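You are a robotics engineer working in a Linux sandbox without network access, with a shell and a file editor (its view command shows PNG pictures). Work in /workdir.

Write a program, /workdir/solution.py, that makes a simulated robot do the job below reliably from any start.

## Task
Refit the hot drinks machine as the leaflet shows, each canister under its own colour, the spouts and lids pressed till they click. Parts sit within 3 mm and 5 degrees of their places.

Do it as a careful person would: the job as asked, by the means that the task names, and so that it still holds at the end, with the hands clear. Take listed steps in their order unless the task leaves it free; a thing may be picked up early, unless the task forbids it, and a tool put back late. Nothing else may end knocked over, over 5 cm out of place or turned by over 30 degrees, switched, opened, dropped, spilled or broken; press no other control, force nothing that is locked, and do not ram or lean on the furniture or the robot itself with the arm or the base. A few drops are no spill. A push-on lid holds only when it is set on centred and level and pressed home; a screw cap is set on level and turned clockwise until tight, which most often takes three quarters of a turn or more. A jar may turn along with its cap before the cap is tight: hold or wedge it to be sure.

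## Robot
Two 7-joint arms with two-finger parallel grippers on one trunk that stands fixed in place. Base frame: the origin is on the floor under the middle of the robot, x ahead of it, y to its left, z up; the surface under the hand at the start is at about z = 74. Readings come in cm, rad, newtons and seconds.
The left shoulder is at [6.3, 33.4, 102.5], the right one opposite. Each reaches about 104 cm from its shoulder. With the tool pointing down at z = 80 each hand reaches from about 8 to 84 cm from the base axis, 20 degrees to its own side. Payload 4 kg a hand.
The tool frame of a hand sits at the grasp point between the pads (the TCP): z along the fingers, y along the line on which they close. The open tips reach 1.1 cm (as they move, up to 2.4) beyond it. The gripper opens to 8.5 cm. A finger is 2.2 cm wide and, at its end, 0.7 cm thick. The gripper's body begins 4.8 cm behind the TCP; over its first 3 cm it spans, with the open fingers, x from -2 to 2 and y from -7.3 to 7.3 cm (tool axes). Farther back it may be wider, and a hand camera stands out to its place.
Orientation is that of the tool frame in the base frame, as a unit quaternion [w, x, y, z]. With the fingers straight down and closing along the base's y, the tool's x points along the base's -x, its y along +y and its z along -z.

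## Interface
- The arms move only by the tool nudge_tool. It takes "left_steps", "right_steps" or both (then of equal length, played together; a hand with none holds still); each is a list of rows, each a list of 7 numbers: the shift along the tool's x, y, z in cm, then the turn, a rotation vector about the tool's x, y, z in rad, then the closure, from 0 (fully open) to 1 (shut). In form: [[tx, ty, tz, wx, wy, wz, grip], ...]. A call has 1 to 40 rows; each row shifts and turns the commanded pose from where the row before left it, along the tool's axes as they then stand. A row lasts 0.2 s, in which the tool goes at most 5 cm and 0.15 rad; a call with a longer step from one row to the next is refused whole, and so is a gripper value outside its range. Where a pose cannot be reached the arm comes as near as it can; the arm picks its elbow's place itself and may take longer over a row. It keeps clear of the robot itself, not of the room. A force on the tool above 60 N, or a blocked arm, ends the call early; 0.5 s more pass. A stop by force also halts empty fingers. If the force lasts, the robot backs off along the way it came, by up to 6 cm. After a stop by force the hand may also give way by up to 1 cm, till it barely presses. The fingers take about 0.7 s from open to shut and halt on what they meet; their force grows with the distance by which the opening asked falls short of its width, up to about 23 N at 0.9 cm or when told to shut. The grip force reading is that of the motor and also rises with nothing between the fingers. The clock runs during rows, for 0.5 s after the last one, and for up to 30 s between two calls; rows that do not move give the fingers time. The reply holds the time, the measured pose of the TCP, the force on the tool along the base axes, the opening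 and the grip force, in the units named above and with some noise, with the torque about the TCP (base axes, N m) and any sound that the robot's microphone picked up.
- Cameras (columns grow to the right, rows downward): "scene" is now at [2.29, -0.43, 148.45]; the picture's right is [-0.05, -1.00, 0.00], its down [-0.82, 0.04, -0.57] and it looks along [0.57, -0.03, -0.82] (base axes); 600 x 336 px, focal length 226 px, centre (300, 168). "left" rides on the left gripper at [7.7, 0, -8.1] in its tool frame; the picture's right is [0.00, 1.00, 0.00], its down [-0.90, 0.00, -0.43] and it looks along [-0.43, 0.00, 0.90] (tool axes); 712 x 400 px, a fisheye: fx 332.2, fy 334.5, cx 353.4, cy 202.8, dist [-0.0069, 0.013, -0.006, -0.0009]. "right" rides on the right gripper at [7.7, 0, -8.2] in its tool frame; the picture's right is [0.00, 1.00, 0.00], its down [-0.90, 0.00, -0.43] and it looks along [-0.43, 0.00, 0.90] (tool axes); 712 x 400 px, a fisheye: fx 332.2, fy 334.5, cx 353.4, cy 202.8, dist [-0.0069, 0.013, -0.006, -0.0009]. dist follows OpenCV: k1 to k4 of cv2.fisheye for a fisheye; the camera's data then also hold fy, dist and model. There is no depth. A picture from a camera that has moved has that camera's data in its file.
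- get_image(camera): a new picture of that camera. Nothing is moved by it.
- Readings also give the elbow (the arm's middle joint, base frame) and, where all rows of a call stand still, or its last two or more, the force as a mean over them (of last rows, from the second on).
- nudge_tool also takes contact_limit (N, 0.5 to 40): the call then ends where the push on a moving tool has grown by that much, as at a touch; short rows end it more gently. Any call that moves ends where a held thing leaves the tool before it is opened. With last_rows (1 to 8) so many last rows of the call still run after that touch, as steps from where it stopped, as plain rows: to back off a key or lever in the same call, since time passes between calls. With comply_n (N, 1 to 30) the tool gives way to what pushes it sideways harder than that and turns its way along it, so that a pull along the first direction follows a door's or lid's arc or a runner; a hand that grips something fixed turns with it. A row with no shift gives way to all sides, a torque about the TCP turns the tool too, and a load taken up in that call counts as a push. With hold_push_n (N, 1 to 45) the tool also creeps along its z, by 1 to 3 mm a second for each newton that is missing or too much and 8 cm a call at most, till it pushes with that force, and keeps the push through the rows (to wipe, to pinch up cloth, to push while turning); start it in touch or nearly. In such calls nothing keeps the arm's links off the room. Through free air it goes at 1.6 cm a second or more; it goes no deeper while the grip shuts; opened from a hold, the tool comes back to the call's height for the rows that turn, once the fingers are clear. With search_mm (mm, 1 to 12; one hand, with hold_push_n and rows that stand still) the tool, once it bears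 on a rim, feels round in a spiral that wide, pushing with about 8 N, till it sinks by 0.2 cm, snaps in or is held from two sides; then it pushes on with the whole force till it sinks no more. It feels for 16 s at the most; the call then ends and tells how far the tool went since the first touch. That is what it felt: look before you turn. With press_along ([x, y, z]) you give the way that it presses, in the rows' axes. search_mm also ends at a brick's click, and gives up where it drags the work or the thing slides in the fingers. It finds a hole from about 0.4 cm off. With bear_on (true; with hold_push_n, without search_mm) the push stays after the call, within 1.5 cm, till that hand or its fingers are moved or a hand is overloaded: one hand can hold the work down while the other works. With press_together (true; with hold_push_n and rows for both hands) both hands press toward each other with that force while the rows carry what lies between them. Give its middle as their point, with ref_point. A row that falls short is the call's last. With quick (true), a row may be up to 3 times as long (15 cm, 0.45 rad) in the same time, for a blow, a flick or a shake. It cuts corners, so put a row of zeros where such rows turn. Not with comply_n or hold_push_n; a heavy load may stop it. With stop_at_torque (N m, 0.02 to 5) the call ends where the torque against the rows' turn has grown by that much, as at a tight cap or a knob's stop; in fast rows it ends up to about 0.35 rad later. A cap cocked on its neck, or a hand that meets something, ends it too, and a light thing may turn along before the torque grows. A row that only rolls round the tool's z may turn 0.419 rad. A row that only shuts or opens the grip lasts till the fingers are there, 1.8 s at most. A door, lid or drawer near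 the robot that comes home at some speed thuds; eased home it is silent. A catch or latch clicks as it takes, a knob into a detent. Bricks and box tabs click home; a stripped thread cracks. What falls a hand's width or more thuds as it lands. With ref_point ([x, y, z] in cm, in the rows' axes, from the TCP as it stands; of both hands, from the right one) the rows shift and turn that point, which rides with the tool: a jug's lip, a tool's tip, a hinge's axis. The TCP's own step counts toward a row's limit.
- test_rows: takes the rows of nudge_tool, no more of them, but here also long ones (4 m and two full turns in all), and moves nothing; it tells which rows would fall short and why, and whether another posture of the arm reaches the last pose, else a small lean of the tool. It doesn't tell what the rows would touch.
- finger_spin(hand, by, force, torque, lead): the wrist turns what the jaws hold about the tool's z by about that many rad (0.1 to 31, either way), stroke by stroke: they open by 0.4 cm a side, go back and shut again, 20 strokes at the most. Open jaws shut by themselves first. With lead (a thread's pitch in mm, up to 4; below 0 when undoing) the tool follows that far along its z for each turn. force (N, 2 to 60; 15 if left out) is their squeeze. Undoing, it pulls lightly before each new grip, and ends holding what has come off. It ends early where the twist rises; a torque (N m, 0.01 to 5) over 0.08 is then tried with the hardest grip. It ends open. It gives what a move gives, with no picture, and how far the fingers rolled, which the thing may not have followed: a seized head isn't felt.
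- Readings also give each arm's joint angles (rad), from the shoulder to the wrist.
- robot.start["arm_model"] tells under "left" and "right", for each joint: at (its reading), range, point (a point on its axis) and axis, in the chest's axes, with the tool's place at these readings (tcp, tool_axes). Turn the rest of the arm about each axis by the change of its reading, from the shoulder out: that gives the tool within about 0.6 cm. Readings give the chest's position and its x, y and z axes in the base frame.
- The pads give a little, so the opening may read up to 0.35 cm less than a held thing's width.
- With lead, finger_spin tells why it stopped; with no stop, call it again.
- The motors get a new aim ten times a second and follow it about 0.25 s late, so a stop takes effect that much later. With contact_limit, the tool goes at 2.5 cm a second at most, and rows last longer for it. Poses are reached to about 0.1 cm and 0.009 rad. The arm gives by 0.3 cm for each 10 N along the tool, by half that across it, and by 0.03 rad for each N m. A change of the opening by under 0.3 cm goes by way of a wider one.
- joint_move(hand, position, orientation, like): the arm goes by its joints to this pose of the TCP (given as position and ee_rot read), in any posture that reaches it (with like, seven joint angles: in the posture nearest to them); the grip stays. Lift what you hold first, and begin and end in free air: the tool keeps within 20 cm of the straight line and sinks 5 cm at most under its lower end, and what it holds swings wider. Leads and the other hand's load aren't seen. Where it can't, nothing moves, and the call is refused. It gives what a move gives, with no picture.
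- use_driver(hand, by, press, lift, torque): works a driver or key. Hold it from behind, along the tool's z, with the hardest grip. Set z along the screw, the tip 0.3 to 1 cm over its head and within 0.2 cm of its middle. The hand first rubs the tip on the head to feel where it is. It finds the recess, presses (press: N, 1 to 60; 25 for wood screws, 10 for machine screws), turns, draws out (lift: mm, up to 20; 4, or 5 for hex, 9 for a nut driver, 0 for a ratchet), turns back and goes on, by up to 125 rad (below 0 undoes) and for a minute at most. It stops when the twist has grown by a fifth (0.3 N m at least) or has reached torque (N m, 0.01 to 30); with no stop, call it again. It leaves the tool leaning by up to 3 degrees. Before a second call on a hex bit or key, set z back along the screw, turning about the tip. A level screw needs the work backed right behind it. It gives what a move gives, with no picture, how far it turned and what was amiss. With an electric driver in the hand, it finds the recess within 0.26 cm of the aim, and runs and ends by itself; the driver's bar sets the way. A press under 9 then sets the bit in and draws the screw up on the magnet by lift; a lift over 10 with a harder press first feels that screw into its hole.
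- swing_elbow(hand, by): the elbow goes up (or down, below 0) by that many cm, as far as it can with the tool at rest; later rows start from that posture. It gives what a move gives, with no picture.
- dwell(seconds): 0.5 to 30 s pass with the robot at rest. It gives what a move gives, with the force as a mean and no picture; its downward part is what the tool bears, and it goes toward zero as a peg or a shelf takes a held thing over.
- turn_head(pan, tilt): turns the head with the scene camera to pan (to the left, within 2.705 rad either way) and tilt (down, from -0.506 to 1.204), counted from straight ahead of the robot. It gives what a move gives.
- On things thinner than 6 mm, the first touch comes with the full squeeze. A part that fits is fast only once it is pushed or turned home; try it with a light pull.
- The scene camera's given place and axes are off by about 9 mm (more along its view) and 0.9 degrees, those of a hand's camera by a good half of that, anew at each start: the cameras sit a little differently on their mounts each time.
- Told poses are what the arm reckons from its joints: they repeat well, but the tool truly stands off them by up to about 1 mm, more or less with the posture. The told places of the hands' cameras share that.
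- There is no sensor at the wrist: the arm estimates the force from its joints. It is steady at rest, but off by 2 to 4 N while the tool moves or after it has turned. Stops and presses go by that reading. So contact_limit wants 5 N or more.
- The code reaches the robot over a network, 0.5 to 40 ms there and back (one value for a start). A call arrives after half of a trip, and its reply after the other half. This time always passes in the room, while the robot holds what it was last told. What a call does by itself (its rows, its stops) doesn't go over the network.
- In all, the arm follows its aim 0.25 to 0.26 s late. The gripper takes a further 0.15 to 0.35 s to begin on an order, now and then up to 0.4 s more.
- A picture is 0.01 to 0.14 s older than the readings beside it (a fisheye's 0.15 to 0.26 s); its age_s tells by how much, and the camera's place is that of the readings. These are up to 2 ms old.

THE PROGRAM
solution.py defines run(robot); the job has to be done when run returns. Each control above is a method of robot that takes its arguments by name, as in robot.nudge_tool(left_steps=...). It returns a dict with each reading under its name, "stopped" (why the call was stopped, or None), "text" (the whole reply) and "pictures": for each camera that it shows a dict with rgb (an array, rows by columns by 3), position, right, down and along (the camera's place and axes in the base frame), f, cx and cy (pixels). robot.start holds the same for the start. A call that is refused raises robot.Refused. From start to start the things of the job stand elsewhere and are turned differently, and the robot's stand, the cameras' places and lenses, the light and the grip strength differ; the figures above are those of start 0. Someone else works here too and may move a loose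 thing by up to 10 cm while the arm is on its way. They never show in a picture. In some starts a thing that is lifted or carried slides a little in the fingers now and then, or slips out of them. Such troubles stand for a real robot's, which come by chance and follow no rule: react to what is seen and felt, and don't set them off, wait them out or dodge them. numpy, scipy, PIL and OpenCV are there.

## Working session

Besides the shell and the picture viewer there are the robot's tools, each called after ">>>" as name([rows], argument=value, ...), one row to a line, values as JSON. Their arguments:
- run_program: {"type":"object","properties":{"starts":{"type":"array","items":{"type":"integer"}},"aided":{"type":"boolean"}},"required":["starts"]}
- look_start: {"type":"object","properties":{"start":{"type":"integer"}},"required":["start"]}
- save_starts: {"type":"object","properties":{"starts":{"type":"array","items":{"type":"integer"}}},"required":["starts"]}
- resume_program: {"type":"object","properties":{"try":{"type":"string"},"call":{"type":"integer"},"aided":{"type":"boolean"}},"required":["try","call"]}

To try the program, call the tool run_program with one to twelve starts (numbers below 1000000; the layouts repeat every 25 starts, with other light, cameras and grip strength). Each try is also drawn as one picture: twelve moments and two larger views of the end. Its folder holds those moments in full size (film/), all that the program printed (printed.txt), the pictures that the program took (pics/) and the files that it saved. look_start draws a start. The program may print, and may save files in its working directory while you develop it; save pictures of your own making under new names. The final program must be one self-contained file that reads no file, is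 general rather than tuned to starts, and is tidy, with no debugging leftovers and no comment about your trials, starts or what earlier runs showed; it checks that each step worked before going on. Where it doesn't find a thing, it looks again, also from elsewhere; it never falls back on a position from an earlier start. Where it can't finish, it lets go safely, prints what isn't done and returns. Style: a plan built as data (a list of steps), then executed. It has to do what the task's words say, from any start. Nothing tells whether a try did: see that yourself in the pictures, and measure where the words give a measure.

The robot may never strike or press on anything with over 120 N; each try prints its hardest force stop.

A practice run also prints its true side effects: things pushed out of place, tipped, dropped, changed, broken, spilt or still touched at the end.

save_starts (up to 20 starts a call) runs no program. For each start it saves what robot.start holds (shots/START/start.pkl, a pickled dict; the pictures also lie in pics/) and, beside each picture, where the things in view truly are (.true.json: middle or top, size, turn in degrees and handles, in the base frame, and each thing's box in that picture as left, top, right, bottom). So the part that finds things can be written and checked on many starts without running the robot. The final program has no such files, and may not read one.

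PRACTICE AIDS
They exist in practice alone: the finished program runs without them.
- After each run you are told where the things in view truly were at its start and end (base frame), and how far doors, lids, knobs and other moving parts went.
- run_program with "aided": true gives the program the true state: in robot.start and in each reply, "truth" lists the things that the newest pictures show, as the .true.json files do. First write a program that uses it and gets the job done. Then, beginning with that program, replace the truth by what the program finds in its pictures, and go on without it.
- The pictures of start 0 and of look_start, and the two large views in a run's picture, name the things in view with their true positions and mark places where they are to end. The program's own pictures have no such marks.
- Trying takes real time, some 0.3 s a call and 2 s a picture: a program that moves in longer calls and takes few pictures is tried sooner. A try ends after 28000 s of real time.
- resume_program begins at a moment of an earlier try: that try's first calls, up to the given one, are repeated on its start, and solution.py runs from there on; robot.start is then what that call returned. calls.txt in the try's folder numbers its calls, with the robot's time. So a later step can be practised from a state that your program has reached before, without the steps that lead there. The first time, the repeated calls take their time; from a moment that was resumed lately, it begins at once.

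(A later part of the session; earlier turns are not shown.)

>>> run_program(starts=[26,27,34,35,36,37,38,39,40,42,69,46], aided=true)

```text
start 26: the program ran to its end; ended at 965 s after 434 calls; force stops 0; side effects: none; picture: runs/015_start26/film.png
truly, at the start (base frame, cm): mixing funnel middle [56.8, -17.2, 76.2], turned -128.0 degrees; steam trap middle [47.8, -19.1, 74.9], turned -98.0 degrees; tea canister middle [63.5, 13.5, 79.2], turned -79.0 degrees; powder chute middle [36.2, 36.1, 76.2], turned -2.0 degrees; mixing funnel middle [64.0, -33.8, 76.2], turned 88.0 degrees; steam trap middle [55.6, -31.7, 74.9], turned 62.0 degrees; coffee canister middle [83.7, 18.7, 79.2], turned 175.0 degrees; powder chute middle [59.3, 34.1, 76.2], turned 75.0 degrees; drip tray middle [38.3, -16.3, 75.3], turned 85.0 degrees; drip grille middle [37.4, 22.5, 75.0], turned 87.0 degrees; whipper spout middle [45.4, -38.5, 76.3], turned 70.0 degrees; canister lid middle [48.7, 26.7, 75.2], turned -4.0 degrees; whipper spout middle [66.3, -13.1, 76.3], turned 59.0 degrees; canister lid middle [37.7, 0.9, 75.2], turned -9.0 degrees
truly, at the end (base frame, cm): mixing funnel middle [51.8, -4.4, 89.6], turned 156.0 degrees; steam trap middle [51.8, 4.5, 92.1], turned -82.0 degrees; tea canister middle [60.5, 4.4, 98.8], turned -90.0 degrees; powder chute middle [53.0, -4.5, 94.5], turned -90.0 degrees; mixing funnel middle [51.8, 4.4, 89.6], turned 119.0 degrees; steam trap middle [51.9, -4.5, 92.1], turned 92.0 degrees; coffee canister middle [60.6, -4.5, 98.8], turned -90.0 degrees; powder chute middle [53.0, 4.5, 94.5], turned -90.0 degrees; drip tray middle [49.7, 0.1, 76.5], turned 90.0 degrees; drip grille middle [49.8, 0.2,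 78.1], turned -90.0 degrees; canister lid middle [61.9, -4.5, 104.8], turned -90.0 degrees; canister lid middle [61.9, 4.4, 104.8], turned 90.0 degrees; peanut bar middle [41.5, -58.5, 74.8], turned 5.0 degrees; snack box left front ear middle [38.1, -76.5, 74.1], turned to -0.0 degrees (shut 90.0, open 0.0); snack box left inner wall middle [48.0, -68.3, 74.1], turned to 0.0 degrees (shut 90.0, open 0.0); idli middle [51.2, 66.3, 75.5], turned -90.0 degrees
truly, parts that move: snack box left front ear turns from 90 (shut) to 0 (open) degrees: -0 at the start, -0 to -0 on the way, -0 at the end; snack box left inner wall turns from 90 (shut) to 0 (open) degrees: 0 at the start, 0 to 0 on the way, 0 at the end; snack box left wall top turns from 90 (shut) to 0 (open) degrees: 0 at the start, 0 to 0 on the way, 0 at the end
spout: the spout has been moved
spout: the spout has been moved
real 1192 s, sim 966 s, calls 434 {'test_rows': 53, 'nudge_tool': 566, 'joint_move': 67, 'get_image': 165}

start 27: the program ran to its end; ended at 764 s after 379 calls; force stops 0; side effects: none; picture: runs/015_start27/film.png
truly, at the start (base frame, cm): mixing funnel middle [45.8, 0.8, 76.2], turned 16.0 degrees; steam trap middle [36.7, -3.8, 74.9], turned -94.0 degrees; tea canister middle [61.4, 30.8, 79.2], turned 80.0 degrees; powder chute middle [27.9, 25.2, 76.2], turned -163.0 degrees; mixing funnel middle [57.9, -22.3, 76.2], turned -69.0 degrees; steam trap middle [38.7, -16.5, 74.9], turned -77.0 degrees; coffee canister middle [63.7, 41.5, 79.2], turned -98.0 degrees; powder chute middle [43.5, 47.5, 76.2], turned 91.0 degrees; drip tray middle [27.7, -8.5, 75.3], turned -87.0 degrees; drip grille middle [28.5, 10.6, 75.0], turned -97.0 degrees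; whipper spout middle [60.5, -2.4, 76.3], turned -98.0 degrees; canister lid middle [38.5, 34.3, 75.2], turned -96.0 degrees; whipper spout middle [60.9, -9.4, 76.3], turned -176.0 degrees; canister lid middle [28.8, 45.1, 75.2], turned 20.0 degrees; spout holder middle [55.0, -7.5, 75.7], turned -90.0 degrees
truly, at the end (base frame, cm): mixing funnel middle [41.8, 10.6, 89.6], turned -59.0 degrees; steam trap middle [41.9, 19.4, 92.1], turned -87.0 degrees; tea canister middle [50.6, 19.5, 98.8], turned -90.0 degrees; powder chute middle [43.1, 10.6, 94.5], turned -90.0 degrees; mixing funnel middle [41.8, 19.4, 89.6], turned -54.0 degrees; steam trap middle [41.9, 10.6, 92.1], turned -78.0 degrees; coffee canister middle [50.7, 10.6, 98.8], turned -90.0 degrees; powder chute middle [43.1, 19.4, 94.5], turned -90.0 degrees; drip tray middle [39.7, 14.9, 76.5], turned 90.0 degrees; drip grille middle [39.8, 14.9, 78.1], turned -90.0 degrees; canister lid middle [52.0, 19.5, 104.8], turned 89.0 degrees; canister lid middle [52.0, 10.7, 104.8], turned 89.0 degrees; snack box left front ear middle [28.1, -61.5, 74.1], turned to -0.0 degrees (shut 90.0, open 0.0); snack box front wall middle [28.0, -75.0, 74.1], turned to 0.0 degrees (shut 90.0, open 0.0); idli middle [41.2, 65.7, 75.5], turned -90.0 degrees; snack box left outer wall middle [38.0, -60.8, 74.1], turned to 0.0 degrees (shut 90.0, open 0.0)
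truly, parts that move: snack box left front ear turns from 90 (shut) to 0 (open) degrees: -0 at the start, -0 to -0 on the way, -0 at the end; snack box front wall turns from 90 (shut) to 0 (open) degrees: 0 at the start, 0 to 0 on the way, 0 at the end; snack box left outer wall turns from 90 (shut) to 0 (open) degrees: 0 at the start, 0 to 0 on the way, 0 at the end; snack box left inner wall turns from 90 (shut) to 0 (open) degrees: 0 at the start, 0 to 0 on the way, 0 at the end; snack box left back ear turns from 90 (shut) to 0 (open) degrees: 0 at the start, 0 to 0 on the way, 0 at the end
drip tray: the fingers met something at the drip tray
drip tray: the drip tray has been moved
not done: the lid at (10.15, 4.4, 29.5) in the machine's frame
real 916 s, sim 764 s, calls 379 {'test_rows': 26, 'nudge_tool': 539, 'get_image': 162, 'joint_move': 43}

start 34: the program ran to its end; ended at 525 s after 223 calls; force stops 0; side effects: tm spout0 on the floor; picture: runs/015_start34/film.png
truly, at the start (base frame, cm): mixing funnel middle [54.7, -46.0, 76.2], turned 59.0 degrees; steam trap middle [54.9, -26.7, 74.9], turned 140.0 degrees; tea canister middle [65.7, 3.7, 79.2], turned -87.0 degrees; powder chute middle [68.7, 21.0, 76.2], turned -76.0 degrees; mixing funnel middle [65.7, -46.6, 76.2], turned -90.0 degrees; steam trap middle [56.6, -37.2, 74.9], turned -90.0 degrees; coffee canister middle [80.6, 13.5, 79.2], turned 92.0 degrees; powder chute middle [39.3, 14.4, 76.2], turned -29.0 degrees; drip tray middle [42.7, -33.8, 75.3], turned -83.0 degrees; drip grille middle [44.5, -9.0, 75.0], turned -97.0 degrees; whipper spout middle [74.1, -22.2, 76.3], turned -89.0 degrees; canister lid middle [52.4, 8.7, 75.2], turned 156.0 degrees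; whipper spout middle [68.6, -30.4, 76.7], turned -124.0 degrees; canister lid middle [49.8, 20.8, 75.2], turned -102.0 degrees
truly, at the end (base frame, cm): mixing funnel middle [54.7, -46.0, 76.2], turned 59.0 degrees; steam trap middle [54.9, -26.7, 74.9], turned 140.0 degrees; tea canister middle [65.7, 3.7, 79.2], turned -87.0 degrees; powder chute middle [68.7, 21.0, 76.2], turned -76.0 degrees; mixing funnel middle [65.7, -46.6, 76.2], turned -90.0 degrees; steam trap middle [56.6, -37.2, 74.9], turned -90.0 degrees; coffee canister middle [80.6, 13.5, 79.2], turned 92.0 degrees; powder chute middle [39.3, 14.4, 76.2], turned -29.0 degrees; drip tray middle [54.7, -9.9, 76.5], turned -90.0 degrees; drip grille middle [54.8, -9.9, 78.1], turned -90.0 degrees; whipper spout middle [40.5, -15.3, 2.3], turned 142.0 degrees; canister lid middle [52.4, 8.7, 75.2], turned 156.0 degrees; whipper spout middle [56.8, -5.6, 85.9], turned 176.0 degrees; canister lid middle [49.8, 20.8, 75.2], turned -102.0 degrees; peanut bar middle [46.5, -68.5, 74.8], turned 5.0 degrees; snack box left front ear middle [43.1, -86.5, 74.1], turned to -0.0 degrees (shut 90.0, open 0.0)
truly, parts that move: snack box left front ear turns from 90 (shut) to 0 (open) degrees: -0 at the start, -0 to -0 on the way, -0 at the end
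drip tray: the fingers met something at the drip tray
drip tray: the drip tray has been moved
grille: stopped in row 14 (left hand): the held thing left the tool; the commanded pose is now the measured one
spout: stopped in row 20 (right hand): the held thing left the tool; the commanded pose is now the measured one
spout: no way to take the spout to its place
spout: no way to take the spout to its place
spout: no way to take the spout to its place
spout: no way to take the spout to its place
spout: no way to take the spout to its place
spout: no way to take the spout to its place
spout: no way to take the spout to its place
spout: no way to take the spout to its place
giving up: the spout can't be fitted
not done: the spout at (0, -4.4, 9.6) in the machine's frame
not done: the funnel at (0, 4.4, 13.4) in the machine's frame
not done: the funnel at (0, -4.4, 13.4) in the machine's frame
not done: the steam trap at (0, 4.4, 17.2) in the machine's frame
not done: the steam trap at (0, -4.4, 17.2) in the machine's frame
not done: the tea canister at (10.15, 4.4, 19.6) in the machine's frame
not done: the coffee canister at (10.15, -4.4, 19.6) in the machine's frame
not done: the chute at (0, 4.4, 18.3) in the machine's frame
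not done: the chute at (0, -4.4, 18.3) in the machine's frame
not done: the lid at (10.15, 4.4, 29.5) in the machine's frame
not done: the lid at (10.15, -4.4, 29.5) in the machine's frame
real 751 s, sim 525 s, calls 223 {'joint_move': 69, 'test_rows': 31, 'nudge_tool': 273, 'get_image': 93}

start 35: the program ran to its end; ended at 772 s after 381 calls; force stops 0; side effects: none; picture: runs/015_start35/film.png
truly, at the start (base frame, cm): mixing funnel middle [62.5, -2.8, 76.2], turned 22.0 degrees; steam trap middle [49.5, -26.9, 74.9], turned 161.0 degrees; tea canister middle [59.4, 23.6, 79.2], turned 93.0 degrees; powder chute middle [40.4, 31.5, 76.2], turned -23.0 degrees; mixing funnel middle [60.3, -12.1, 76.2], turned -101.0 degrees; steam trap middle [52.4, -17.7, 74.9], turned -91.0 degrees; coffee canister middle [82.5, 31.5, 79.2], turned 10.0 degrees; powder chute middle [42.9, 42.8, 76.2], turned -3.0 degrees; drip tray middle [43.2, -13.0, 75.3], turned -92.0 degrees; drip grille middle [42.6, 15.5, 75.0], turned -97.0 degrees; whipper spout middle [66.1, -26.5, 76.3], turned 3.0 degrees; canister lid middle [67.3, 37.4, 75.2], turned 89.0 degrees; whipper spout middle [73.0, -23.4, 76.3], turned -13.0 degrees; canister lid middle [54.7, 34.3, 75.2], turned -63.0 degrees
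truly, at the end (base frame, cm): mixing funnel middle [56.8, 5.7, 89.6], turned -53.0 degrees; steam trap middle [56.8, 5.7, 92.1], turned 176.0 degrees; tea canister middle [65.6, 14.4, 98.8], turned -90.0 degrees; powder chute middle [57.9, 14.3, 94.5], turned -91.0 degrees; mixing funnel middle [56.8, 14.4, 89.6], turned -101.0 degrees; steam trap middle [56.8, 14.3, 92.1], turned -76.0 degrees; coffee canister middle [65.5, 5.7, 98.8], turned -90.0 degrees; powder chute middle [58.0, 5.7, 94.5], turned -92.0 degrees; drip tray middle [54.7, 9.9, 76.5], turned -90.0 degrees; drip grille middle [54.8, 9.9, 78.1], turned -90.0 degrees; canister lid middle [66.9, 5.7, 104.8], turned 90.0 degrees; canister lid middle [66.9, 14.4, 104.8], turned 89.0 degrees; snack box left front ear middle [43.1, -66.5, 74.1], turned to -0.0 degrees (shut 90.0, open 0.0); snack box front wall middle [43.0, -80.0, 74.1], turned to 0.0 degrees (shut 90.0, open 0.0); peanut bar middle [46.5, -48.5, 74.8], turned 5.0 degrees; snack box left outer wall middle [53.0, -65.7, 74.1], turned to 0.0 degrees (shut 90.0, open 0.0)
truly, parts that move: snack box left front ear turns from 90 (shut) to 0 (open) degrees: -0 at the start, -0 to -0 on the way, -0 at the end; snack box front wall turns from 90 (shut) to 0 (open) degrees: 0 at the start, 0 to 0 on the way, 0 at the end; snack box left outer wall turns from 90 (shut) to 0 (open) degrees: 0 at the start, 0 to 0 on the way, 0 at the end
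not done: the lid at (10.15, 4.4, 29.5) in the machine's frame
real 963 s, sim 772 s, calls 381 {'test_rows': 37, 'nudge_tool': 529, 'get_image': 160, 'joint_move': 39}

start 36: the program ran to its end; ended at 891 s after 414 calls; force stops 0; side effects: none; picture: runs/015_start36/film.png
truly, at the start (base frame, cm): mixing funnel middle [62.1, -22.9, 76.2], turned -99.0 degrees; steam trap middle [51.5, -19.4, 74.9], turned -99.0 degrees; tea canister middle [74.4, 10.0, 79.2], turned -111.0 degrees; powder chute middle [40.9, 10.8, 76.2], turned 26.0 degrees; mixing funnel middle [56.0, -41.9, 76.2], turned -162.0 degrees; steam trap middle [73.9, -41.3, 74.9], turned -87.0 degrees; coffee canister middle [81.5, 23.1, 79.2], turned 48.0 degrees; powder chute middle [49.2, 29.4, 76.2], turned -168.0 degrees; drip tray middle [41.8, -31.0, 75.3], turned -94.0 degrees; drip grille middle [43.4, -4.6, 75.0], turned -95.0 degrees; whipper spout middle [68.9, -17.1, 76.3], turned -24.0 degrees; canister lid middle [52.2, 9.6, 75.2], turned -98.0 degrees; whipper spout middle [45.1, -18.8, 76.3], turned 1.0 degrees; canister lid middle [58.4, 25.8, 75.2], turned 37.0 degrees
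truly, at the end (base frame, cm): mixing funnel middle [56.8, -9.4, 89.6], turned -144.0 degrees; steam trap middle [56.7, -9.3, 92.1], turned 156.0 degrees; tea canister middle [65.7, -0.6, 98.8], turned -90.0 degrees; powder chute middle [57.9, -9.3, 94.5], turned -90.0 degrees; mixing funnel middle [56.8, -0.6, 89.6], turned -177.0 degrees; steam trap middle [56.8, -0.5, 92.1], turned -103.0 degrees; coffee canister middle [65.6, -9.4, 98.8], turned -90.0 degrees; powder chute middle [57.9, -0.5, 94.5], turned -91.0 degrees; drip tray middle [54.7, -4.9, 76.5], turned 90.0 degrees; drip grille middle [54.8, -4.8, 78.1], turned -90.0 degrees; whipper spout middle [56.8, -9.4, 85.9], turned -159.0 degrees; canister lid middle [67.0, -0.6, 104.8], turned -90.0 degrees; whipper spout middle [56.8, -0.6, 85.9], turned 16.0 degrees; canister lid middle [66.9, -9.4, 104.8], turned 89.0 degrees; peanut bar middle [46.5, -63.5, 74.8], turned 5.0 degrees; snack box left front ear middle [43.1, -81.5, 74.1], turned to -0.0 degrees (shut 90.0, open 0.0)
truly, parts that move: snack box left front ear turns from 90 (shut) to 0 (open) degrees: -0 at the start, -0 to -0 on the way, -0 at the end; snack box left inner wall turns from 90 (shut) to 0 (open) degrees: 0 at the start, 0 to 0 on the way, 0 at the end
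real 1105 s, sim 891 s, calls 414 {'joint_move': 52, 'test_rows': 34, 'nudge_tool': 585, 'get_image': 160}

start 37: the program ran to its end; ended at 725 s after 389 calls; force stops 0; side effects: none; picture: runs/015_start37/film.png
truly, at the start (base frame, cm): mixing funnel middle [56.3, -25.5, 76.2], turned -89.0 degrees; steam trap middle [48.7, -27.8, 74.9], turned -98.0 degrees; tea canister middle [71.5, 13.3, 79.2], turned -83.0 degrees; powder chute middle [39.3, 16.6, 76.2], turned -95.0 degrees; mixing funnel middle [57.1, -37.0, 76.2], turned -18.0 degrees; steam trap middle [45.6, -45.9, 74.9], turned -12.0 degrees; coffee canister middle [79.3, 23.5, 79.2], turned -88.0 degrees; powder chute middle [45.5, 29.0, 76.2], turned 66.0 degrees; drip tray middle [38.1, -29.7, 75.3], turned -91.0 degrees; drip grille middle [36.4, -2.5, 75.0], turned -86.0 degrees; whipper spout middle [61.4, -16.7, 76.3], turned 170.0 degrees; canister lid middle [51.8, 9.3, 75.2], turned 85.0 degrees; whipper spout middle [59.1, -44.7, 76.3], turned 19.0 degrees; canister lid middle [59.5, 25.9, 75.2], turned -56.0 degrees
truly, at the end (base frame, cm): mixing funnel middle [51.8, -0.6, 89.6], turned -75.0 degrees; steam trap middle [51.9, -9.4, 92.1], turned -82.0 degrees; tea canister middle [60.6, -0.6, 98.8], turned -90.0 degrees; powder chute middle [53.0, -9.3, 94.5], turned -89.0 degrees; mixing funnel middle [51.8, -9.4, 89.6], turned 12.0 degrees; steam trap middle [51.8, -0.6, 92.1], turned -27.0 degrees; coffee canister middle [60.6, -9.4, 98.8], turned -90.0 degrees; powder chute middle [53.0, -0.6, 94.5], turned -90.0 degrees; drip tray middle [49.7, -4.9, 76.5], turned 90.0 degrees; drip grille middle [49.8, -5.0, 78.1], turned -90.0 degrees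; whipper spout middle [51.8, -9.4, 85.9], turned 22.0 degrees; canister lid middle [61.9, -9.4, 104.8], turned 90.0 degrees; whipper spout middle [51.8, -0.6, 85.9], turned 4.0 degrees; canister lid middle [62.0, -0.6, 104.8], turned -90.0 degrees; peanut bar middle [41.5, -63.5, 74.8], turned 5.0 degrees; snack box left front ear middle [38.1, -81.5, 74.1], turned to -0.0 degrees (shut 90.0, open 0.0)
truly, parts that move: snack box left front ear turns from 90 (shut) to 0 (open) degrees: -0 at the start, -0 to -0 on the way, -0 at the end; snack box left inner wall turns from 90 (shut) to 0 (open) degrees: 0 at the start, 0 to 0 on the way, 0 at the end
drip tray: the drip tray has been moved
lid: stopped in row 14 (left hand): the held thing left the tool; the commanded pose is now the measured one
lid: no free way for the left hand
real 880 s, sim 725 s, calls 389 {'joint_move': 41, 'test_rows': 23, 'nudge_tool': 514, 'get_image': 167}

start 38: the program ran to its end; ended at 752 s after 360 calls; force stops 0; side effects: none; picture: runs/015_start38/film.png
truly, at the start (base frame, cm): mixing funnel middle [59.5, -10.8, 76.2], turned 171.0 degrees; steam trap middle [48.9, -11.2, 74.9], turned -87.0 degrees; tea canister middle [69.8, 19.3, 79.2], turned 101.0 degrees; powder chute middle [44.9, 25.2, 76.2], turned 107.0 degrees; mixing funnel middle [56.2, -25.2, 76.2], turned 171.0 degrees; steam trap middle [47.9, -19.1, 74.9], turned -170.0 degrees; coffee canister middle [64.5, 34.6, 79.2], turned -126.0 degrees; powder chute middle [52.8, 38.4, 76.2], turned -160.0 degrees; drip tray middle [37.7, -27.5, 75.3], turned -86.0 degrees; drip grille middle [39.1, 3.5, 75.0], turned -92.0 degrees; whipper spout middle [70.6, -8.9, 76.9],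 turned -96.0 degrees; canister lid middle [55.0, 21.5, 75.2], turned 172.0 degrees; whipper spout middle [39.7, -12.4, 76.3], turned 17.0 degrees; canister lid middle [44.2, 36.5, 75.2], turned 19.0 degrees
truly, at the end (base frame, cm): mixing funnel middle [51.8, 0.6, 89.6], turned 96.0 degrees; steam trap middle [51.8, 0.6, 92.1], turned -133.0 degrees; tea canister middle [60.7, 9.4, 98.8], turned -90.0 degrees; powder chute middle [53.0, 9.4, 94.5], turned -90.0 degrees; mixing funnel middle [51.9, 9.4, 89.6], turned -175.0 degrees; steam trap middle [51.9, 9.4, 92.1], turned -140.0 degrees; coffee canister middle [60.6, 0.7, 98.8], turned -90.0 degrees; powder chute middle [53.0, 0.6, 94.5], turned -91.0 degrees; drip tray middle [49.7, 4.9, 76.5], turned 90.0 degrees; drip grille middle [49.8, 5.0, 78.1], turned -90.0 degrees; canister lid middle [62.0, 9.4, 104.8], turned -90.0 degrees; canister lid middle [61.9, 0.7, 104.8], turned -91.0 degrees; snack box left front ear middle [38.1, -71.5, 74.1], turned to -0.0 degrees (shut 90.0, open 0.0); peanut bar middle [41.5, -53.5, 74.8], turned 5.0 degrees; snack box left wall top middle [48.0, -67.0, 74.1], turned to 0.0 degrees (shut 90.0, open 0.0); snack box left inner wall middle [48.0, -63.3, 74.1], turned to 0.0 degrees (shut 90.0, open 0.0)
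truly, parts that move: snack box left front ear turns from 90 (shut) to 0 (open) degrees: -0 at the start, -0 to -0 on the way, -0 at the end; snack box left wall top turns from 90 (shut) to 0 (open) degrees: 0 at the start, 0 to 0 on the way, 0 at the end; snack box left inner wall turns from 90 (shut) to 0 (open) degrees: 0 at the start, 0 to 0 on the way, 0 at the end
real 894 s, sim 752 s, calls 360 {'test_rows': 24, 'nudge_tool': 535, 'get_image': 154, 'joint_move': 33}

start 39: the program ran to its end; ended at 1753 s after 681 calls; force stops 0; side effects: none; picture: runs/015_start39/film.png
truly, at the start (base frame, cm): mixing funnel middle [60.3, -20.8, 76.2], turned -85.0 degrees; steam trap middle [46.7, -37.9, 74.9], turned -28.0 degrees; tea canister middle [72.3, 17.8, 79.2], turned 105.0 degrees; powder chute middle [47.5, 12.7, 76.2], turned -96.0 degrees; mixing funnel middle [62.6, -33.1, 76.2], turned -76.0 degrees; steam trap middle [52.5, -25.4, 74.9], turned -87.0 degrees; coffee canister middle [67.6, 27.0, 79.2], turned -90.0 degrees; powder chute middle [40.7, 18.9, 76.2], turned -109.0 degrees; drip tray middle [42.8, -19.5, 75.3], turned -84.0 degrees; drip grille middle [44.6, -0.1, 75.0], turned -87.0 degrees; whipper spout middle [72.4, -31.8, 76.3], turned 41.0 degrees; canister lid middle [62.0, 34.8, 75.2], turned 88.0 degrees; whipper spout middle [72.9, -20.0, 76.7], turned 21.0 degrees; canister lid middle [53.0, 24.1, 75.2], turned 25.0 degrees
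truly, at the end (base frame, cm): mixing funnel middle [56.8, 4.4, 89.6], turned -70.0 degrees; steam trap middle [56.7, -4.4, 92.1], turned -43.0 degrees; tea canister middle [50.0, -24.0, 76.8], turned -161.0 degrees; powder chute middle [47.5, 12.7, 76.2], turned -96.0 degrees; mixing funnel middle [56.8, -4.4, 89.6], turned -105.0 degrees; steam trap middle [56.7, 4.4, 92.1], turned -72.0 degrees; coffee canister middle [67.6, 27.0, 79.2], turned -90.0 degrees; powder chute middle [40.7, 18.9, 76.2], turned -109.0 degrees; drip tray middle [54.7, 0.1, 76.5], turned 90.0 degrees; drip grille middle [54.8, 0.2, 78.1], turned -90.0 degrees; whipper spout middle [56.8, 4.4, 85.9], turned 11.0 degrees; canister lid middle [62.0, 34.8, 75.2], turned 88.0 degrees; canister lid middle [53.0, 24.1, 75.2], turned 25.0 degrees; snack box left front ear middle [43.1, -76.5, 74.1], turned to -0.0 degrees (shut 90.0, open 0.0); peanut bar middle [46.5, -58.5, 74.8], turned 5.0 degrees; snack box left inner wall middle [53.0, -68.3, 74.1], turned to 0.0 degrees (shut 90.0, open 0.0)
truly, parts that move: snack box left front ear turns from 90 (shut) to 0 (open) degrees: -0 at the start, -0 to -0 on the way, -0 at the end; snack box left inner wall turns from 90 (shut) to 0 (open) degrees: 0 at the start, 0 to 0 on the way, 0 at the end
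tea canister: stopped in row 10 (left hand): the held thing left the tool; the commanded pose is now the measured one
tea canister: stopped in row 14 (right hand): the held thing left the tool; the commanded pose is now the measured one
tea canister: it is nowhere to be seen
tea canister: it is nowhere to be seen
tea canister: it is nowhere to be seen
tea canister: it is nowhere to be seen
tea canister: it is nowhere to be seen
tea canister: it is nowhere to be seen
tea canister: it is nowhere to be seen
giving up: the tea canister can't be fitted
not done: the tea canister at (10.15, 4.4, 19.6) in the machine's frame
not done: the coffee canister at (10.15, -4.4, 19.6) in the machine's frame
not done: the chute at (0, 4.4, 18.3) in the machine's frame
not done: the chute at (0, -4.4, 18.3) in the machine's frame
not done: the lid at (10.15, 4.4, 29.5) in the machine's frame
not done: the lid at (10.15, -4.4, 29.5) in the machine's frame
real 2041 s, sim 1753 s, calls 681 {'test_rows': 190, 'nudge_tool': 640, 'joint_move': 137, 'get_image': 235}

start 40: the program ran to its end; ended at 791 s after 387 calls; force stops 0; side effects: none; picture: runs/015_start40/film.png
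truly, at the start (base frame, cm): mixing funnel middle [62.1, -18.6, 76.2], turned -88.0 degrees; steam trap middle [54.4, -22.4, 74.9], turned 93.0 degrees; tea canister middle [64.5, 13.9, 79.2], turned 83.0 degrees; powder chute middle [41.1, 15.6, 76.2], turned 50.0 degrees; mixing funnel middle [62.0, -26.7, 76.2], turned -87.0 degrees; steam trap middle [53.9, -38.3, 74.9], turned 155.0 degrees; coffee canister middle [80.4, 25.1, 79.2], turned 118.0 degrees; powder chute middle [60.2, 21.0, 76.2], turned -92.0 degrees; drip tray middle [42.5, -25.1, 75.3], turned -89.0 degrees; drip grille middle [42.5, -2.8, 75.0], turned -85.0 degrees; whipper spout middle [75.1, -24.1, 76.3], turned -116.0 degrees; canister lid middle [65.1, 32.0, 75.2], turned -11.0 degrees; whipper spout middle [62.3, -36.6, 76.3], turned 143.0 degrees; canister lid middle [42.9, 26.5, 75.2], turned -24.0 degrees
truly, at the end (base frame, cm): mixing funnel middle [56.9, -4.4, 89.6], turned -58.0 degrees; steam trap middle [56.8, 4.4, 92.1], turned 108.0 degrees; tea canister middle [65.5, 4.5, 98.8], turned -90.0 degrees; powder chute middle [57.9, 4.4, 94.5], turned -90.0 degrees; mixing funnel middle [56.8, 4.4, 89.6], turned -117.0 degrees; steam trap middle [56.9, -4.4, 92.1], turned 126.0 degrees; coffee canister middle [65.6, -4.4, 98.8], turned -90.0 degrees; powder chute middle [58.1, -4.4, 94.5], turned -90.0 degrees; drip tray middle [54.7, 0.1, 76.5], turned 90.0 degrees; drip grille middle [54.8, 0.2, 78.1], turned -90.0 degrees; canister lid middle [66.9, -4.4, 104.8], turned -90.0 degrees; canister lid middle [66.9, 4.5, 104.8], turned -90.0 degrees; snack box left front ear middle [43.1, -76.5, 74.1], turned to -0.0 degrees (shut 90.0, open 0.0); peanut bar middle [46.5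, -58.5, 74.8], turned 5.0 degrees; snack box left inner wall middle [53.0, -68.3, 74.1], turned to 0.0 degrees (shut 90.0, open 0.0); snack box left wall top middle [53.0, -72.0, 74.1], turned to 0.0 degrees (shut 90.0, open 0.0)
truly, parts that move: snack box left front ear turns from 90 (shut) to 0 (open) degrees: -0 at the start, -0 to -0 on the way, -0 at the end; snack box left inner wall turns from 90 (shut) to 0 (open) degrees: 0 at the start, 0 to 0 on the way, 0 at the end; snack box left wall top turns from 90 (shut) to 0 (open) degrees: 0 at the start, 0 to 0 on the way, 0 at the end
not done: the lid at (10.15, 4.4, 29.5) in the machine's frame
real 1058 s, sim 791 s, calls 387 {'joint_move': 79, 'test_rows': 21, 'nudge_tool': 505, 'get_image': 163}

start 42: the program ran to its end; ended at 2244 s after 786 calls; force stops 0; side effects: none; picture: runs/015_start42/film.png
truly, at the start (base frame, cm): mixing funnel middle [53.1, -2.8, 76.2], turned -155.0 degrees; steam trap middle [43.7, -11.6, 74.9], turned -88.0 degrees; tea canister middle [58.9, 23.6, 79.2], turned -91.0 degrees; powder chute middle [38.7, 32.4, 76.2], turned -34.0 degrees; mixing funnel middle [32.4, -13.8, 76.2], turned 178.0 degrees; steam trap middle [63.0, -26.5, 74.9], turned 149.0 degrees; coffee canister middle [75.2, 32.5, 79.2], turned 69.0 degrees; powder chute middle [48.1, 32.5, 76.2], turned -40.0 degrees; drip tray middle [39.8, -27.3, 75.3], turned -163.0 degrees; drip grille middle [31.8, 11.8, 75.0], turned -89.0 degrees; whipper spout middle [31.7, -0.5, 76.3], turned 50.0 degrees; canister lid middle [33.5, 24.1, 75.2], turned -89.0 degrees; whipper spout middle [63.1, -11.1, 75.6], turned -175.0 degrees; canister lid middle [60.6, 43.2, 75.2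], turned 105.0 degrees; idli middle [46.2, 60.7, 75.5], turned -90.0 degrees; idli middle [54.0, 60.7, 75.5], turned -90.0 degrees
truly, at the end (base frame, cm): mixing funnel middle [46.8, 5.5, 89.6], turned 130.0 degrees; steam trap middle [46.8, 14.4, 92.1], turned -88.0 degrees; tea canister middle [31.4, -13.0, 76.8], turned -15.0 degrees; powder chute middle [38.7, 32.4, 76.2], turned -34.0 degrees; mixing funnel middle [46.8, 14.4, 89.6], turned 178.0 degrees; steam trap middle [46.8, 5.5, 92.1], turned 120.0 degrees; coffee canister middle [75.2, 32.5, 79.2], turned 69.0 degrees; powder chute middle [48.1, 32.5, 76.2], turned -40.0 degrees; drip tray middle [44.7, 9.9, 76.5], turned -90.0 degrees; drip grille middle [44.8, 9.8, 78.1], turned -90.0 degrees; whipper spout middle [46.8, 14.4, 85.9], turned 51.0 degrees; canister lid middle [33.5, 24.1, 75.2], turned -89.0 degrees; canister lid middle [60.6, 43.2, 75.2], turned 105.0 degrees; snack box left front ear middle [33.1, -66.5, 74.1], turned to -0.0 degrees (shut 90.0, open 0.0); snack box front wall middle [33.0, -80.0, 74.1], turned to 0.0 degrees (shut 90.0, open 0.0); snack box left outer wall middle [43.0, -65.8, 74.1], turned to 0.0 degrees (shut 90.0, open 0.0)
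truly, parts that move: snack box left front ear turns from 90 (shut) to 0 (open) degrees: -0 at the start, -0 to -0 on the way, -0 at the end; snack box front wall turns from 90 (shut) to 0 (open) degrees: 0 at the start, 0 to 0 on the way, 0 at the end; snack box left outer wall turns from 90 (shut) to 0 (open) degrees: 0 at the start, 0 to 0 on the way, 0 at the end; snack box left wall top turns from 90 (shut) to 0 (open) degrees: 0 at the start, 0 to 0 on the way, 0 at the end; snack box left inner wall turns from 90 (shut) to 0 (open) degrees: 0 at the start, 0 to 0 on the way, 0 at the end
spout: stopped in row 17 (right hand): the held thing left the tool; the commanded pose is now the measured one
tea canister: stopped in row 8 (left hand): the held thing left the tool; the commanded pose is now the measured one
tea canister: it is nowhere to be seen
tea canister: it is nowhere to be seen
tea canister: it is nowhere to be seen
tea canister: it is nowhere to be seen
tea canister: it is nowhere to be seen
tea canister: it is nowhere to be seen
tea canister: it is nowhere to be seen
tea canister: it is nowhere to be seen
giving up: the tea canister can't be fitted
not done: the tea canister at (10.15, 4.4, 19.6) in the machine's frame
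not done: the coffee canister at (10.15, -4.4, 19.6) in the machine's frame
not done: the chute at (0, 4.4, 18.3) in the machine's frame
not done: the chute at (0, -4.4, 18.3) in the machine's frame
not done: the lid at (10.15, 4.4, 29.5) in the machine's frame
not done: the lid at (10.15, -4.4, 29.5) in the machine's frame
real 2449 s, sim 2244 s, calls 786 {'test_rows': 235, 'nudge_tool': 693, 'joint_move': 240, 'get_image': 253}

start 69: the program ran to its end; ended at 906 s after 435 calls; force stops 0; side effects: none; picture: runs/015_start69/film.png
truly, at the start (base frame, cm): mixing funnel middle [48.0, 0.1, 76.2], turned -89.0 degrees; steam trap middle [52.7, -18.0, 74.9], turned -90.0 degrees; tea canister middle [76.8, 15.2, 79.2], turned -91.0 degrees; powder chute middle [44.7, 10.1, 76.2], turned 168.0 degrees; mixing funnel middle [55.0, -40.8, 76.2], turned -153.0 degrees; steam trap middle [54.7, -27.4, 74.9], turned -42.0 degrees; coffee canister middle [69.0, 31.4, 79.2], turned -54.0 degrees; powder chute middle [62.5, 16.8, 76.2], turned 4.0 degrees; drip tray middle [42.8, -27.7, 75.3], turned -81.0 degrees; drip grille middle [39.7, -4.3, 75.0], turned -89.0 degrees; whipper spout middle [54.9, -11.7, 76.3], turned -165.0 degrees; canister lid middle [49.5, 20.3, 75.2], turned -65.0 degrees; whipper spout middle [60.8, -15.1, 76.3], turned -114.0 degrees; canister lid middle [54.7, 31.7, 75.2], turned 110.0 degrees
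truly, at the end (base frame, cm): mixing funnel middle [56.8, -4.4, 89.6], turned -75.0 degrees; steam trap middle [56.7, -4.4, 92.1], turned -45.0 degrees; tea canister middle [65.6, 4.4, 98.8], turned -90.0 degrees; powder chute middle [57.9, 4.4, 94.5], turned -90.0 degrees; mixing funnel middle [56.8, 4.4, 89.6], turned -168.0 degrees; steam trap middle [56.8, 4.4, 92.1], turned -12.0 degrees; coffee canister middle [65.6, -4.3, 98.8], turned -90.0 degrees; powder chute middle [57.9, -4.3, 94.5], turned -90.0 degrees; drip tray middle [54.7, 0.1, 76.5], turned 90.0 degrees; drip grille middle [54.8, 0.1, 78.1], turned -90.0 degrees; canister lid middle [66.9, 4.4, 104.8], turned -90.0 degrees; canister lid middle [66.9, -4.3, 104.8], turned 90.0 degrees; snack box left front ear middle [43.1, -76.5, 74.1], turned to -0.0 degrees (shut 90.0, open 0.0); peanut bar middle [46.5, -58.5, 74.8], turned 5.0 degrees; snack box left inner wall middle [53.0, -68.3, 74.1], turned to 0.0 degrees (shut 90.0, open 0.0); snack box left wall top middle [53.0, -72.0, 74.1], turned to 0.0 degrees (shut 90.0, open 0.0)
truly, parts that move: snack box left front ear turns from 90 (shut) to 0 (open) degrees: -0 at the start, -0 to -0 on the way, -0 at the end; snack box left inner wall turns from 90 (shut) to 0 (open) degrees: 0 at the start, 0 to 0 on the way, 0 at the end; snack box left wall top turns from 90 (shut) to 0 (open) degrees: 0 at the start, 0 to 0 on the way, 0 at the end
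grille: the grille has been moved
grille: the grille has been moved
spout: the spout has been moved
chute: no free way for the left hand
real 1045 s, sim 906 s, calls 435 {'test_rows': 34, 'nudge_tool': 562, 'get_image': 170, 'joint_move': 77}

start 46: the program ran to its end; ended at 854 s after 412 calls; force stops 0; side effects: none; picture: runs/015_start46/film.png
truly, at the start (base frame, cm): mixing funnel middle [55.3, -17.7, 76.2], turned -180.0 degrees; steam trap middle [47.9, -17.5, 74.9], turned -88.0 degrees; tea canister middle [66.2, 16.5, 79.2], turned -28.0 degrees; powder chute middle [35.1, 33.7, 76.2], turned -19.0 degrees; mixing funnel middle [55.8, -35.3, 76.2], turned -3.0 degrees; steam trap middle [50.9, -26.0, 74.9], turned -96.0 degrees; coffee canister middle [62.0, 33.6, 79.2], turned -101.0 degrees; powder chute middle [49.9, 32.4, 76.2], turned -40.0 degrees; drip tray middle [39.2, -29.1, 75.3], turned 91.0 degrees; drip grille middle [38.9, -3.3, 75.0], turned -83.0 degrees; whipper spout middle [70.4, -34.4, 76.3], turned 125.0 degrees; canister lid middle [42.4, 16.3, 75.2], turned -11.0 degrees; whipper spout middle [57.7, -28.0, 76.3], turned 102.0 degrees; canister lid middle [53.3, 22.1, 75.2], turned -93.0 degrees
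truly, at the end (base frame, cm): mixing funnel middle [51.8, -4.4, 89.6], turned 120.0 degrees; steam trap middle [51.8, -4.4, 92.1], turned -128.0 degrees; tea canister middle [60.6, 4.4, 98.8], turned -90.0 degrees; powder chute middle [53.0, -4.4, 94.5], turned -90.0 degrees; mixing funnel middle [51.8, 4.4, 89.6], turned -25.0 degrees; steam trap middle [51.8, 4.5, 92.1], turned -81.0 degrees; coffee canister middle [60.6, -4.4, 98.8], turned -90.0 degrees; powder chute middle [53.0, 4.5, 94.5], turned -90.0 degrees; drip tray middle [49.7, 0.1, 76.5], turned -90.0 degrees; drip grille middle [49.8, 0.2, 78.1], turned -90.0 degrees; whipper spout middle [51.8, -4.4, 85.9], turned 95.0 degrees; canister lid middle [61.9, -4.4, 104.8], turned -90.0 degrees; whipper spout middle [51.8, 4.4, 85.9], turned 72.0 degrees; canister lid middle [61.9, 4.4, 104.8], turned 89.0 degrees; peanut bar middle [41.5, -58.5, 74.8], turned 5.0 degrees; snack box left front ear middle [38.1, -76.5, 74.1], turned to -0.0 degrees (shut 90.0, open 0.0)
truly, parts that move: snack box left front ear turns from 90 (shut) to 0 (open) degrees: -0 at the start, -0 to -0 on the way, -0 at the end
real 1047 s, sim 854 s, calls 412 {'test_rows': 22, 'nudge_tool': 554, 'joint_move': 73, 'get_image': 163}
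```

```bash
cd /workdir; dev/py verdict.py 015 2>&1 | cut -c1-200
```

```text
015_start26 seated 14 [] moves 19 felt 1 slid 0 real 1192 s, sim 966 s, calls 434 
       261 #121 TROUBLE the spout has been moved
       282 #128 moved? spout 0.0 34 [ 45.4 -38.5  74. ] True
       282 #128 TROUBLE the spout has been moved
015_start27 seated 14 [] moves 16 felt 1 slid 1 real 916 s, sim 764 s, calls 379 
        98 #46 TROUBLE the fingers met something at the drip tray
       111 #52 moved? drip tray 0.0 166 [27.6 -8.6 74.1] False
       111 #52 TROUBLE the drip tray has been moved
015_start34 seated 3 [] moves 8 felt 0 slid 0 real 751 s, sim 525 s, calls 223 
        76 #40 TROUBLE the fingers met something at the drip tray
        88 #43 moved? drip tray 0.48 151 [ 42.7 -33.7  74. ] True
        88 #43 TROUBLE the drip tray has been moved
       168 #82 TROUBLE stopped in row 14 (left hand): the held thing left the tool; the commanded pose is now the measured one
       316 #145 moved? spout 0.46 51 [ 74.2 -22.2  74. ] False
       361 #169 TROUBLE stopped in row 20 (right hand): the held thing left the tool; the commanded pose is now the measured one
       495 #220 TROUBLE no way to take the spout to its place
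       495 #220 TROUBLE no way to take the spout to its place
       495 #220 TROUBLE no way to take the spout to its place
       495 #220 TROUBLE no way to take the spout to its place
       495 #220 TROUBLE no way to take the spout to its place
       495 #220 TROUBLE no way to take the spout to its place
       495 #220 TROUBLE no way to take the spout to its place
       495 #220 TROUBLE no way to take the spout to its place
       495 #220 TROUBLE the spout can't be fitted
015_start35 seated 14 [] moves 16 felt 1 slid 0 real 963 s, sim 772 s, calls 381 
015_start36 seated 14 [] moves 17 felt 1 slid 0 real 1105 s, sim 891 s, calls 414 
       284 #129 moved? spout 0.51 44 [ 68.9 -17.1  74. ] False
015_start37 seated 14 [] moves 18 felt 1 slid 2 real 880 s, sim 725 s, calls 389 
        69 #41 moved? drip tray 0.05 165 [ 38.2 -29.6  74. ] True
        69 #41 TROUBLE the drip tray has been moved
       268 #131 moved? spout 0.54 46 [ 61.4 -16.7  74. ] False
       615 #330 TROUBLE stopped in row 14 (left hand): the held thing left the tool; the commanded pose is now the measured one
       622 #336 TROUBLE no free way for the left hand
015_start38 seated 14 [] moves 14 felt 2 slid 3 real 894 s, sim 752 s, calls 360 
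015_start39 seated 8 [] moves 11 felt 0 slid 0 real 2041 s, sim 1753 s, calls 681 
       506 #237 TROUBLE stopped in row 10 (left hand): the held thing left the tool; the commanded pose is now the measured one
       618 #279 TROUBLE stopped in row 14 (right hand): the held thing left the tool; the commanded pose is now the measured one
       786 #343 TROUBLE it is nowhere to be seen
       938 #399 TROUBLE it is nowhere to be seen
      1096 #455 TROUBLE it is nowhere to be seen
      1249 #511 TROUBLE it is nowhere to be seen
      1409 #567 TROUBLE it is nowhere to be seen
      1571 #623 TROUBLE it is nowhere to be seen
      1734 #679 TROUBLE it is nowhere to be seen
      1734 #679 TROUBLE the tea canister can't be fitted
015_start40 seated 14 [] moves 16 felt 0 slid 0 real 1058 s, sim 791 s, calls 387 
015_start42 seated 8 [] moves 11 felt 1 slid 2 real 2449 s, sim 2244 s, calls 786 
       299 #148 TROUBLE stopped in row 17 (right hand): the held thing left the tool; the commanded pose is now the measured one
       598 #286 TROUBLE stopped in row 8 (left hand): the held thing left the tool; the commanded pose is now the measured one
       776 #350 TROUBLE it is nowhere to be seen
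       978 #412 TROUBLE it is nowhere to be seen
      1185 #474 TROUBLE it is nowhere to be seen
      1387 #536 TROUBLE it is nowhere to be seen
      1598 #598 TROUBLE it is nowhere to be seen
      1804 #660 TROUBLE it is nowhere to be seen
      2011 #722 TROUBLE it is nowhere to be seen
      2221 #784 TROUBLE it is nowhere to be seen
      2221 #784 TROUBLE the tea canister can't be fitted
015_start46 seated 14 [] moves 16 felt 0 slid 1 real 1047 s, sim 854 s, calls 412 
015_start69 seated 14 [] moves 20 felt 0 slid 0 real 1045 s, sim 906 s, calls 435 
       231 #104 TROUBLE the grille has been moved
       241 #111 moved? grille 0.33 124 [39.7 -4.4 74. ] False
       241 #111 TROUBLE the grille has been moved
       387 #174 moved? spout 0.33 4 [ 54.9 -11.7  74. ] False
       387 #174 TROUBLE the spout has been moved
       701 #328 TROUBLE no free way for the left hand
```

```bash
cd /workdir; cat dev/calls.py dev/pics.py dev/slides.py; grep -n -B12 -A6 "left the tool" runs/015_start39/notes.txt | cut -c1-220
```

```text
import sys,pickle,numpy as np
log=pickle.load(open(f'/workdir/runs/{sys.argv[1]}/log.pkl','rb'))[1]
for i in range(int(sys.argv[2]),int(sys.argv[3])+1):
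    n,k,r=log[i-1]
    if isinstance(r,tuple): print(i,n,r); continue
    if n=='get_image':
        if len(sys.argv)>4: print(i,'img',[(t['centre'],t['tilt'],t['yaw']) for t in r.get('truth') or [] if sys.argv[4] in t['name']])
        continue
    if n=='test_rows': print(i,n,r['text'][:200]); continue
    h='left' if 'left_steps' in k or k.get('hand')=='left' else 'right'; rows=k.get(h+'_steps',[])
    print(i,n,h,len(rows),{a:b for a,b in k.items() if 'steps' not in a and a not in('position','orientation','like')},r['time_s'],r[h+'_position'],r[h+'_force'],r[h+'_grip_width'],r.get('heard'),r['stopped'])
from eng import *
run=sys.argv[1]; calls=[int(c) for c in sys.argv[2:]]
W,V=runworld(run)
ims=[]
for c in calls:
    v=min(V,key=lambda v:abs(v.call-c)); im=(255*(v.rgb/255.)**.7).astype(np.uint8)[::-1,::-1].copy(); cv2.putText(im,str(v.call),(60,30),0,1,(255,0,0),2); ims.append(im)
show(sheet(ims,2))
from eng import *
import re,os
NAME={'drip tray':'drip tray','grille':'drip grille','spout':'whipper spout','funnel':'mixing funnel','steam trap':'steam trap','tea canister':'tea canister','coffee canister':'coffee canister','chute':'powder chute','lid':'canister lid'}
for d in sorted({d for a in sys.argv[1:] for d in glob.glob(f'/workdir/runs/{a}*')}):
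    run=os.path.basename(d); log=pickle.load(open(d+'/log.pkl','rb'))[1]; N=open(d+'/notes.txt').read().split('\n')
    def at(call,hand,kind):
        r=log[call-1][2]; last=next(x[2] for x in log[:call-1][::-1] if isinstance(x[2],dict) and 'left_position' in x[2]); P=pose_of(last,hand)
        T=[t for t in r.get('truth') or [] if t['name']==NAME[kind]]
        if not T: return None
        t=min(T,key=lambda t:np.linalg.norm(t['centre']-P[:3,3])); return apply(inverse(P),t['centre']),t['tilt'],last[hand+'_grip_width'],np.degrees(np.arccos(-P[2,2]))
    ref=None
    for l in N:
        m=re.match(r' *\d+ #(\d+) (\w+) (.*)',l)
        if not m: continue
        call,w,rest=int(m[1]),m[2],m[3]
        if w=='grip': hand=rest.split()[0]; kind=re.match(r'\w+ ([a-z ]+) ',rest)[1]
        if w=='held': ref=at(call,hand,kind); held=rest.split()[0]
        if w=='load' and ref is not None:
            a=at(call,hand,kind)
            if a is None: continue
            f,lo=(float(re.search(x+r' ([\d.]+)',rest)[1]) for x in ('firm','loose')); e=a[0]-ref[0]
            if np.linalg.norm(e)>0.2 or lo>f+0.08: print(run[4:],call,kind,'true',np.round(e,2),'tilt',ref[1],a[1],'lean %.0f %.0f'%(ref[3],a[3]),'held',held,'firm',f,'loose',lo,re.findall(r'\[.*?\]',rest)[1].replace('  ',' '))
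            ref=a
189- 444 #219 touch [0.06 0.02 0.01] [-0.3  0.7  1.1] False
190- 447 #222 register 0.93 395 [ 0.053 -0.019 -0.057  0.    -0.    -0.   ]
191- 447 #222 inspect steam trap 54 level 0.91 [-0.03  0.01  0.    0.    0.    0.  ] free 0.91 [-0.05  0.01  0.05 -0.    0.01  0.  ] ERR 0.09 0.03 0.01 yaw 0 tilt 0
192- 447 #222 move tea canister left False 4.2 -165/0 0/0 5.6 7.6 7.6
193- 447 #222 posture [ 0.12   0.925 -1.159  0.932  0.829  1.677  2.189] [0.514 0.699 0.003 0.959 0.003 1.487 2.627]
194- 485 #225 travel right 18 [0.29 0.44] None
195- 486 #226 posture [-0.304  0.243  0.909  1.499 -0.194  1.496  2.627] [-0.997  0.195 -0.     1.477 -0.002  1.472  2.41 ]
196- 494 #229 travel left 19 [0.27 0.26] None
197- 494 #230 observe tea canister 0.79 228 [-0.01 -0.05  0.    0.    0.    0.01] ERR 0.05 0.03 0.06 yaw 0 tilt 0
198- 498 #232 close 0.84 216 [ 0.04  0.01  0.    0.    0.   -0.01] ERR 0.02 0.01 0.06 yaw 0 tilt 0
199- 500 #233 grip left tea canister 5.6 [0.9 3.1 1.3]
200- 500 #234 held 0.84 215 [ 0.03 -0.04  0.    0.    0.    0.  ] ERR 0.01 0.06 0.06 yaw 1 tilt 0
201: 506 #237 travel left 27 [ 45.43 137.44] stopped in row 10 (left hand): the held thing left the tool; the commanded pose is now the measured one
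202: 506 #237 TROUBLE stopped in row 10 (left hand): the held thing left the tool; the commanded pose is now the measured one
203- 519 #244 travel left 19 [0.07 0.42] None
204- 519 #245 posture [-0.29   0.389 -0.733  1.435  0.255  1.414  2.695] [ 0.202  0.301 -0.     1.455 -0.006  1.383  2.937]
205- 525 #248 travel left 13 [0.11 0.19] None
206- 525 #249 found tea canister [66.99 16.59 74.01] -163 1.0 0.78 4
207- 525 #249 move tea canister left False 3.7 -73/16 -29/16 0.2 2.2 2.2
208- 563 #252 travel left 29 [0.02 0.25] None
--
213- 572 #258 posture [ 0.374  0.965  0.702  0.953 -0.853  1.363 -1.62 ] [ 0.099  0.906 -0.016  0.935 -0.262  1.198 -1.891]
214- 584 #261 travel left 29 [0.06 0.33] None
215- 584 #262 load tea canister 202 firm 0.88 sag 0.73 0.50 loose 0.86 [ 0.    0.03 -0.01 -0.01  0.   -0.  ] ERR 0.05 0.09 -0.00 yaw -0 tilt 1
216- 592 #267 observe tea canister 0.85 254 [0.06 0.05 0.   0.   0.   0.01] ERR -0.00 0.12 0.06 yaw 0 tilt 0
217- 592 #267 move tea canister right True 1.7 -119/24 0/24 5.6 7.6 7.6
218- 601 #269 travel left 25 [0.23 0.19] None
219- 602 #270 posture [-0.471  0.218  0.667  1.485 -0.14   1.482  2.779] [-0.991  0.2   -0.001  1.469 -0.005  1.47   2.631]
220- 608 #273 travel right 14 [0.14 0.39] None
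221- 608 #274 observe tea canister 0.83 216 [ 0.04  0.08  0.    0.    0.   -0.  ] ERR 0.05 0.05 0.06 yaw 0 tilt 0
222- 612 #276 close 0.9 197 [0.07 0.04 0.   0.   0.   0.  ] ERR 0.05 -0.03 0.06 yaw 0 tilt 0
223- 614 #277 grip right tea canister 5.6 [ 0.2 -0.1  0.9]
224- 614 #278 held 0.87 198 [ 0.08  0.1   0.    0.   -0.   -0.  ] ERR -0.01 -0.08 0.06 yaw 0 tilt 0
225: 618 #279 TROUBLE stopped in row 14 (right hand): the held thing left the tool; the commanded pose is now the measured one
226- 631 #286 travel right 14 [0.09 0.26] None
227- 631 #286 posture [ 1.279 -0.353  1.95   1.485  0.328  1.52  -2.911] [-0.982  0.201 -0.     1.461  0.     1.477 -2.607]
228- 642 #289 travel left 12 [0.25 0.33] None
229- 650 #292 travel left 37 [0.05 0.49] None
230- 659 #295 travel left 15 [0.11 0.26] None
231- 663 #298 travel left 15 [0.1  0.19] None
```

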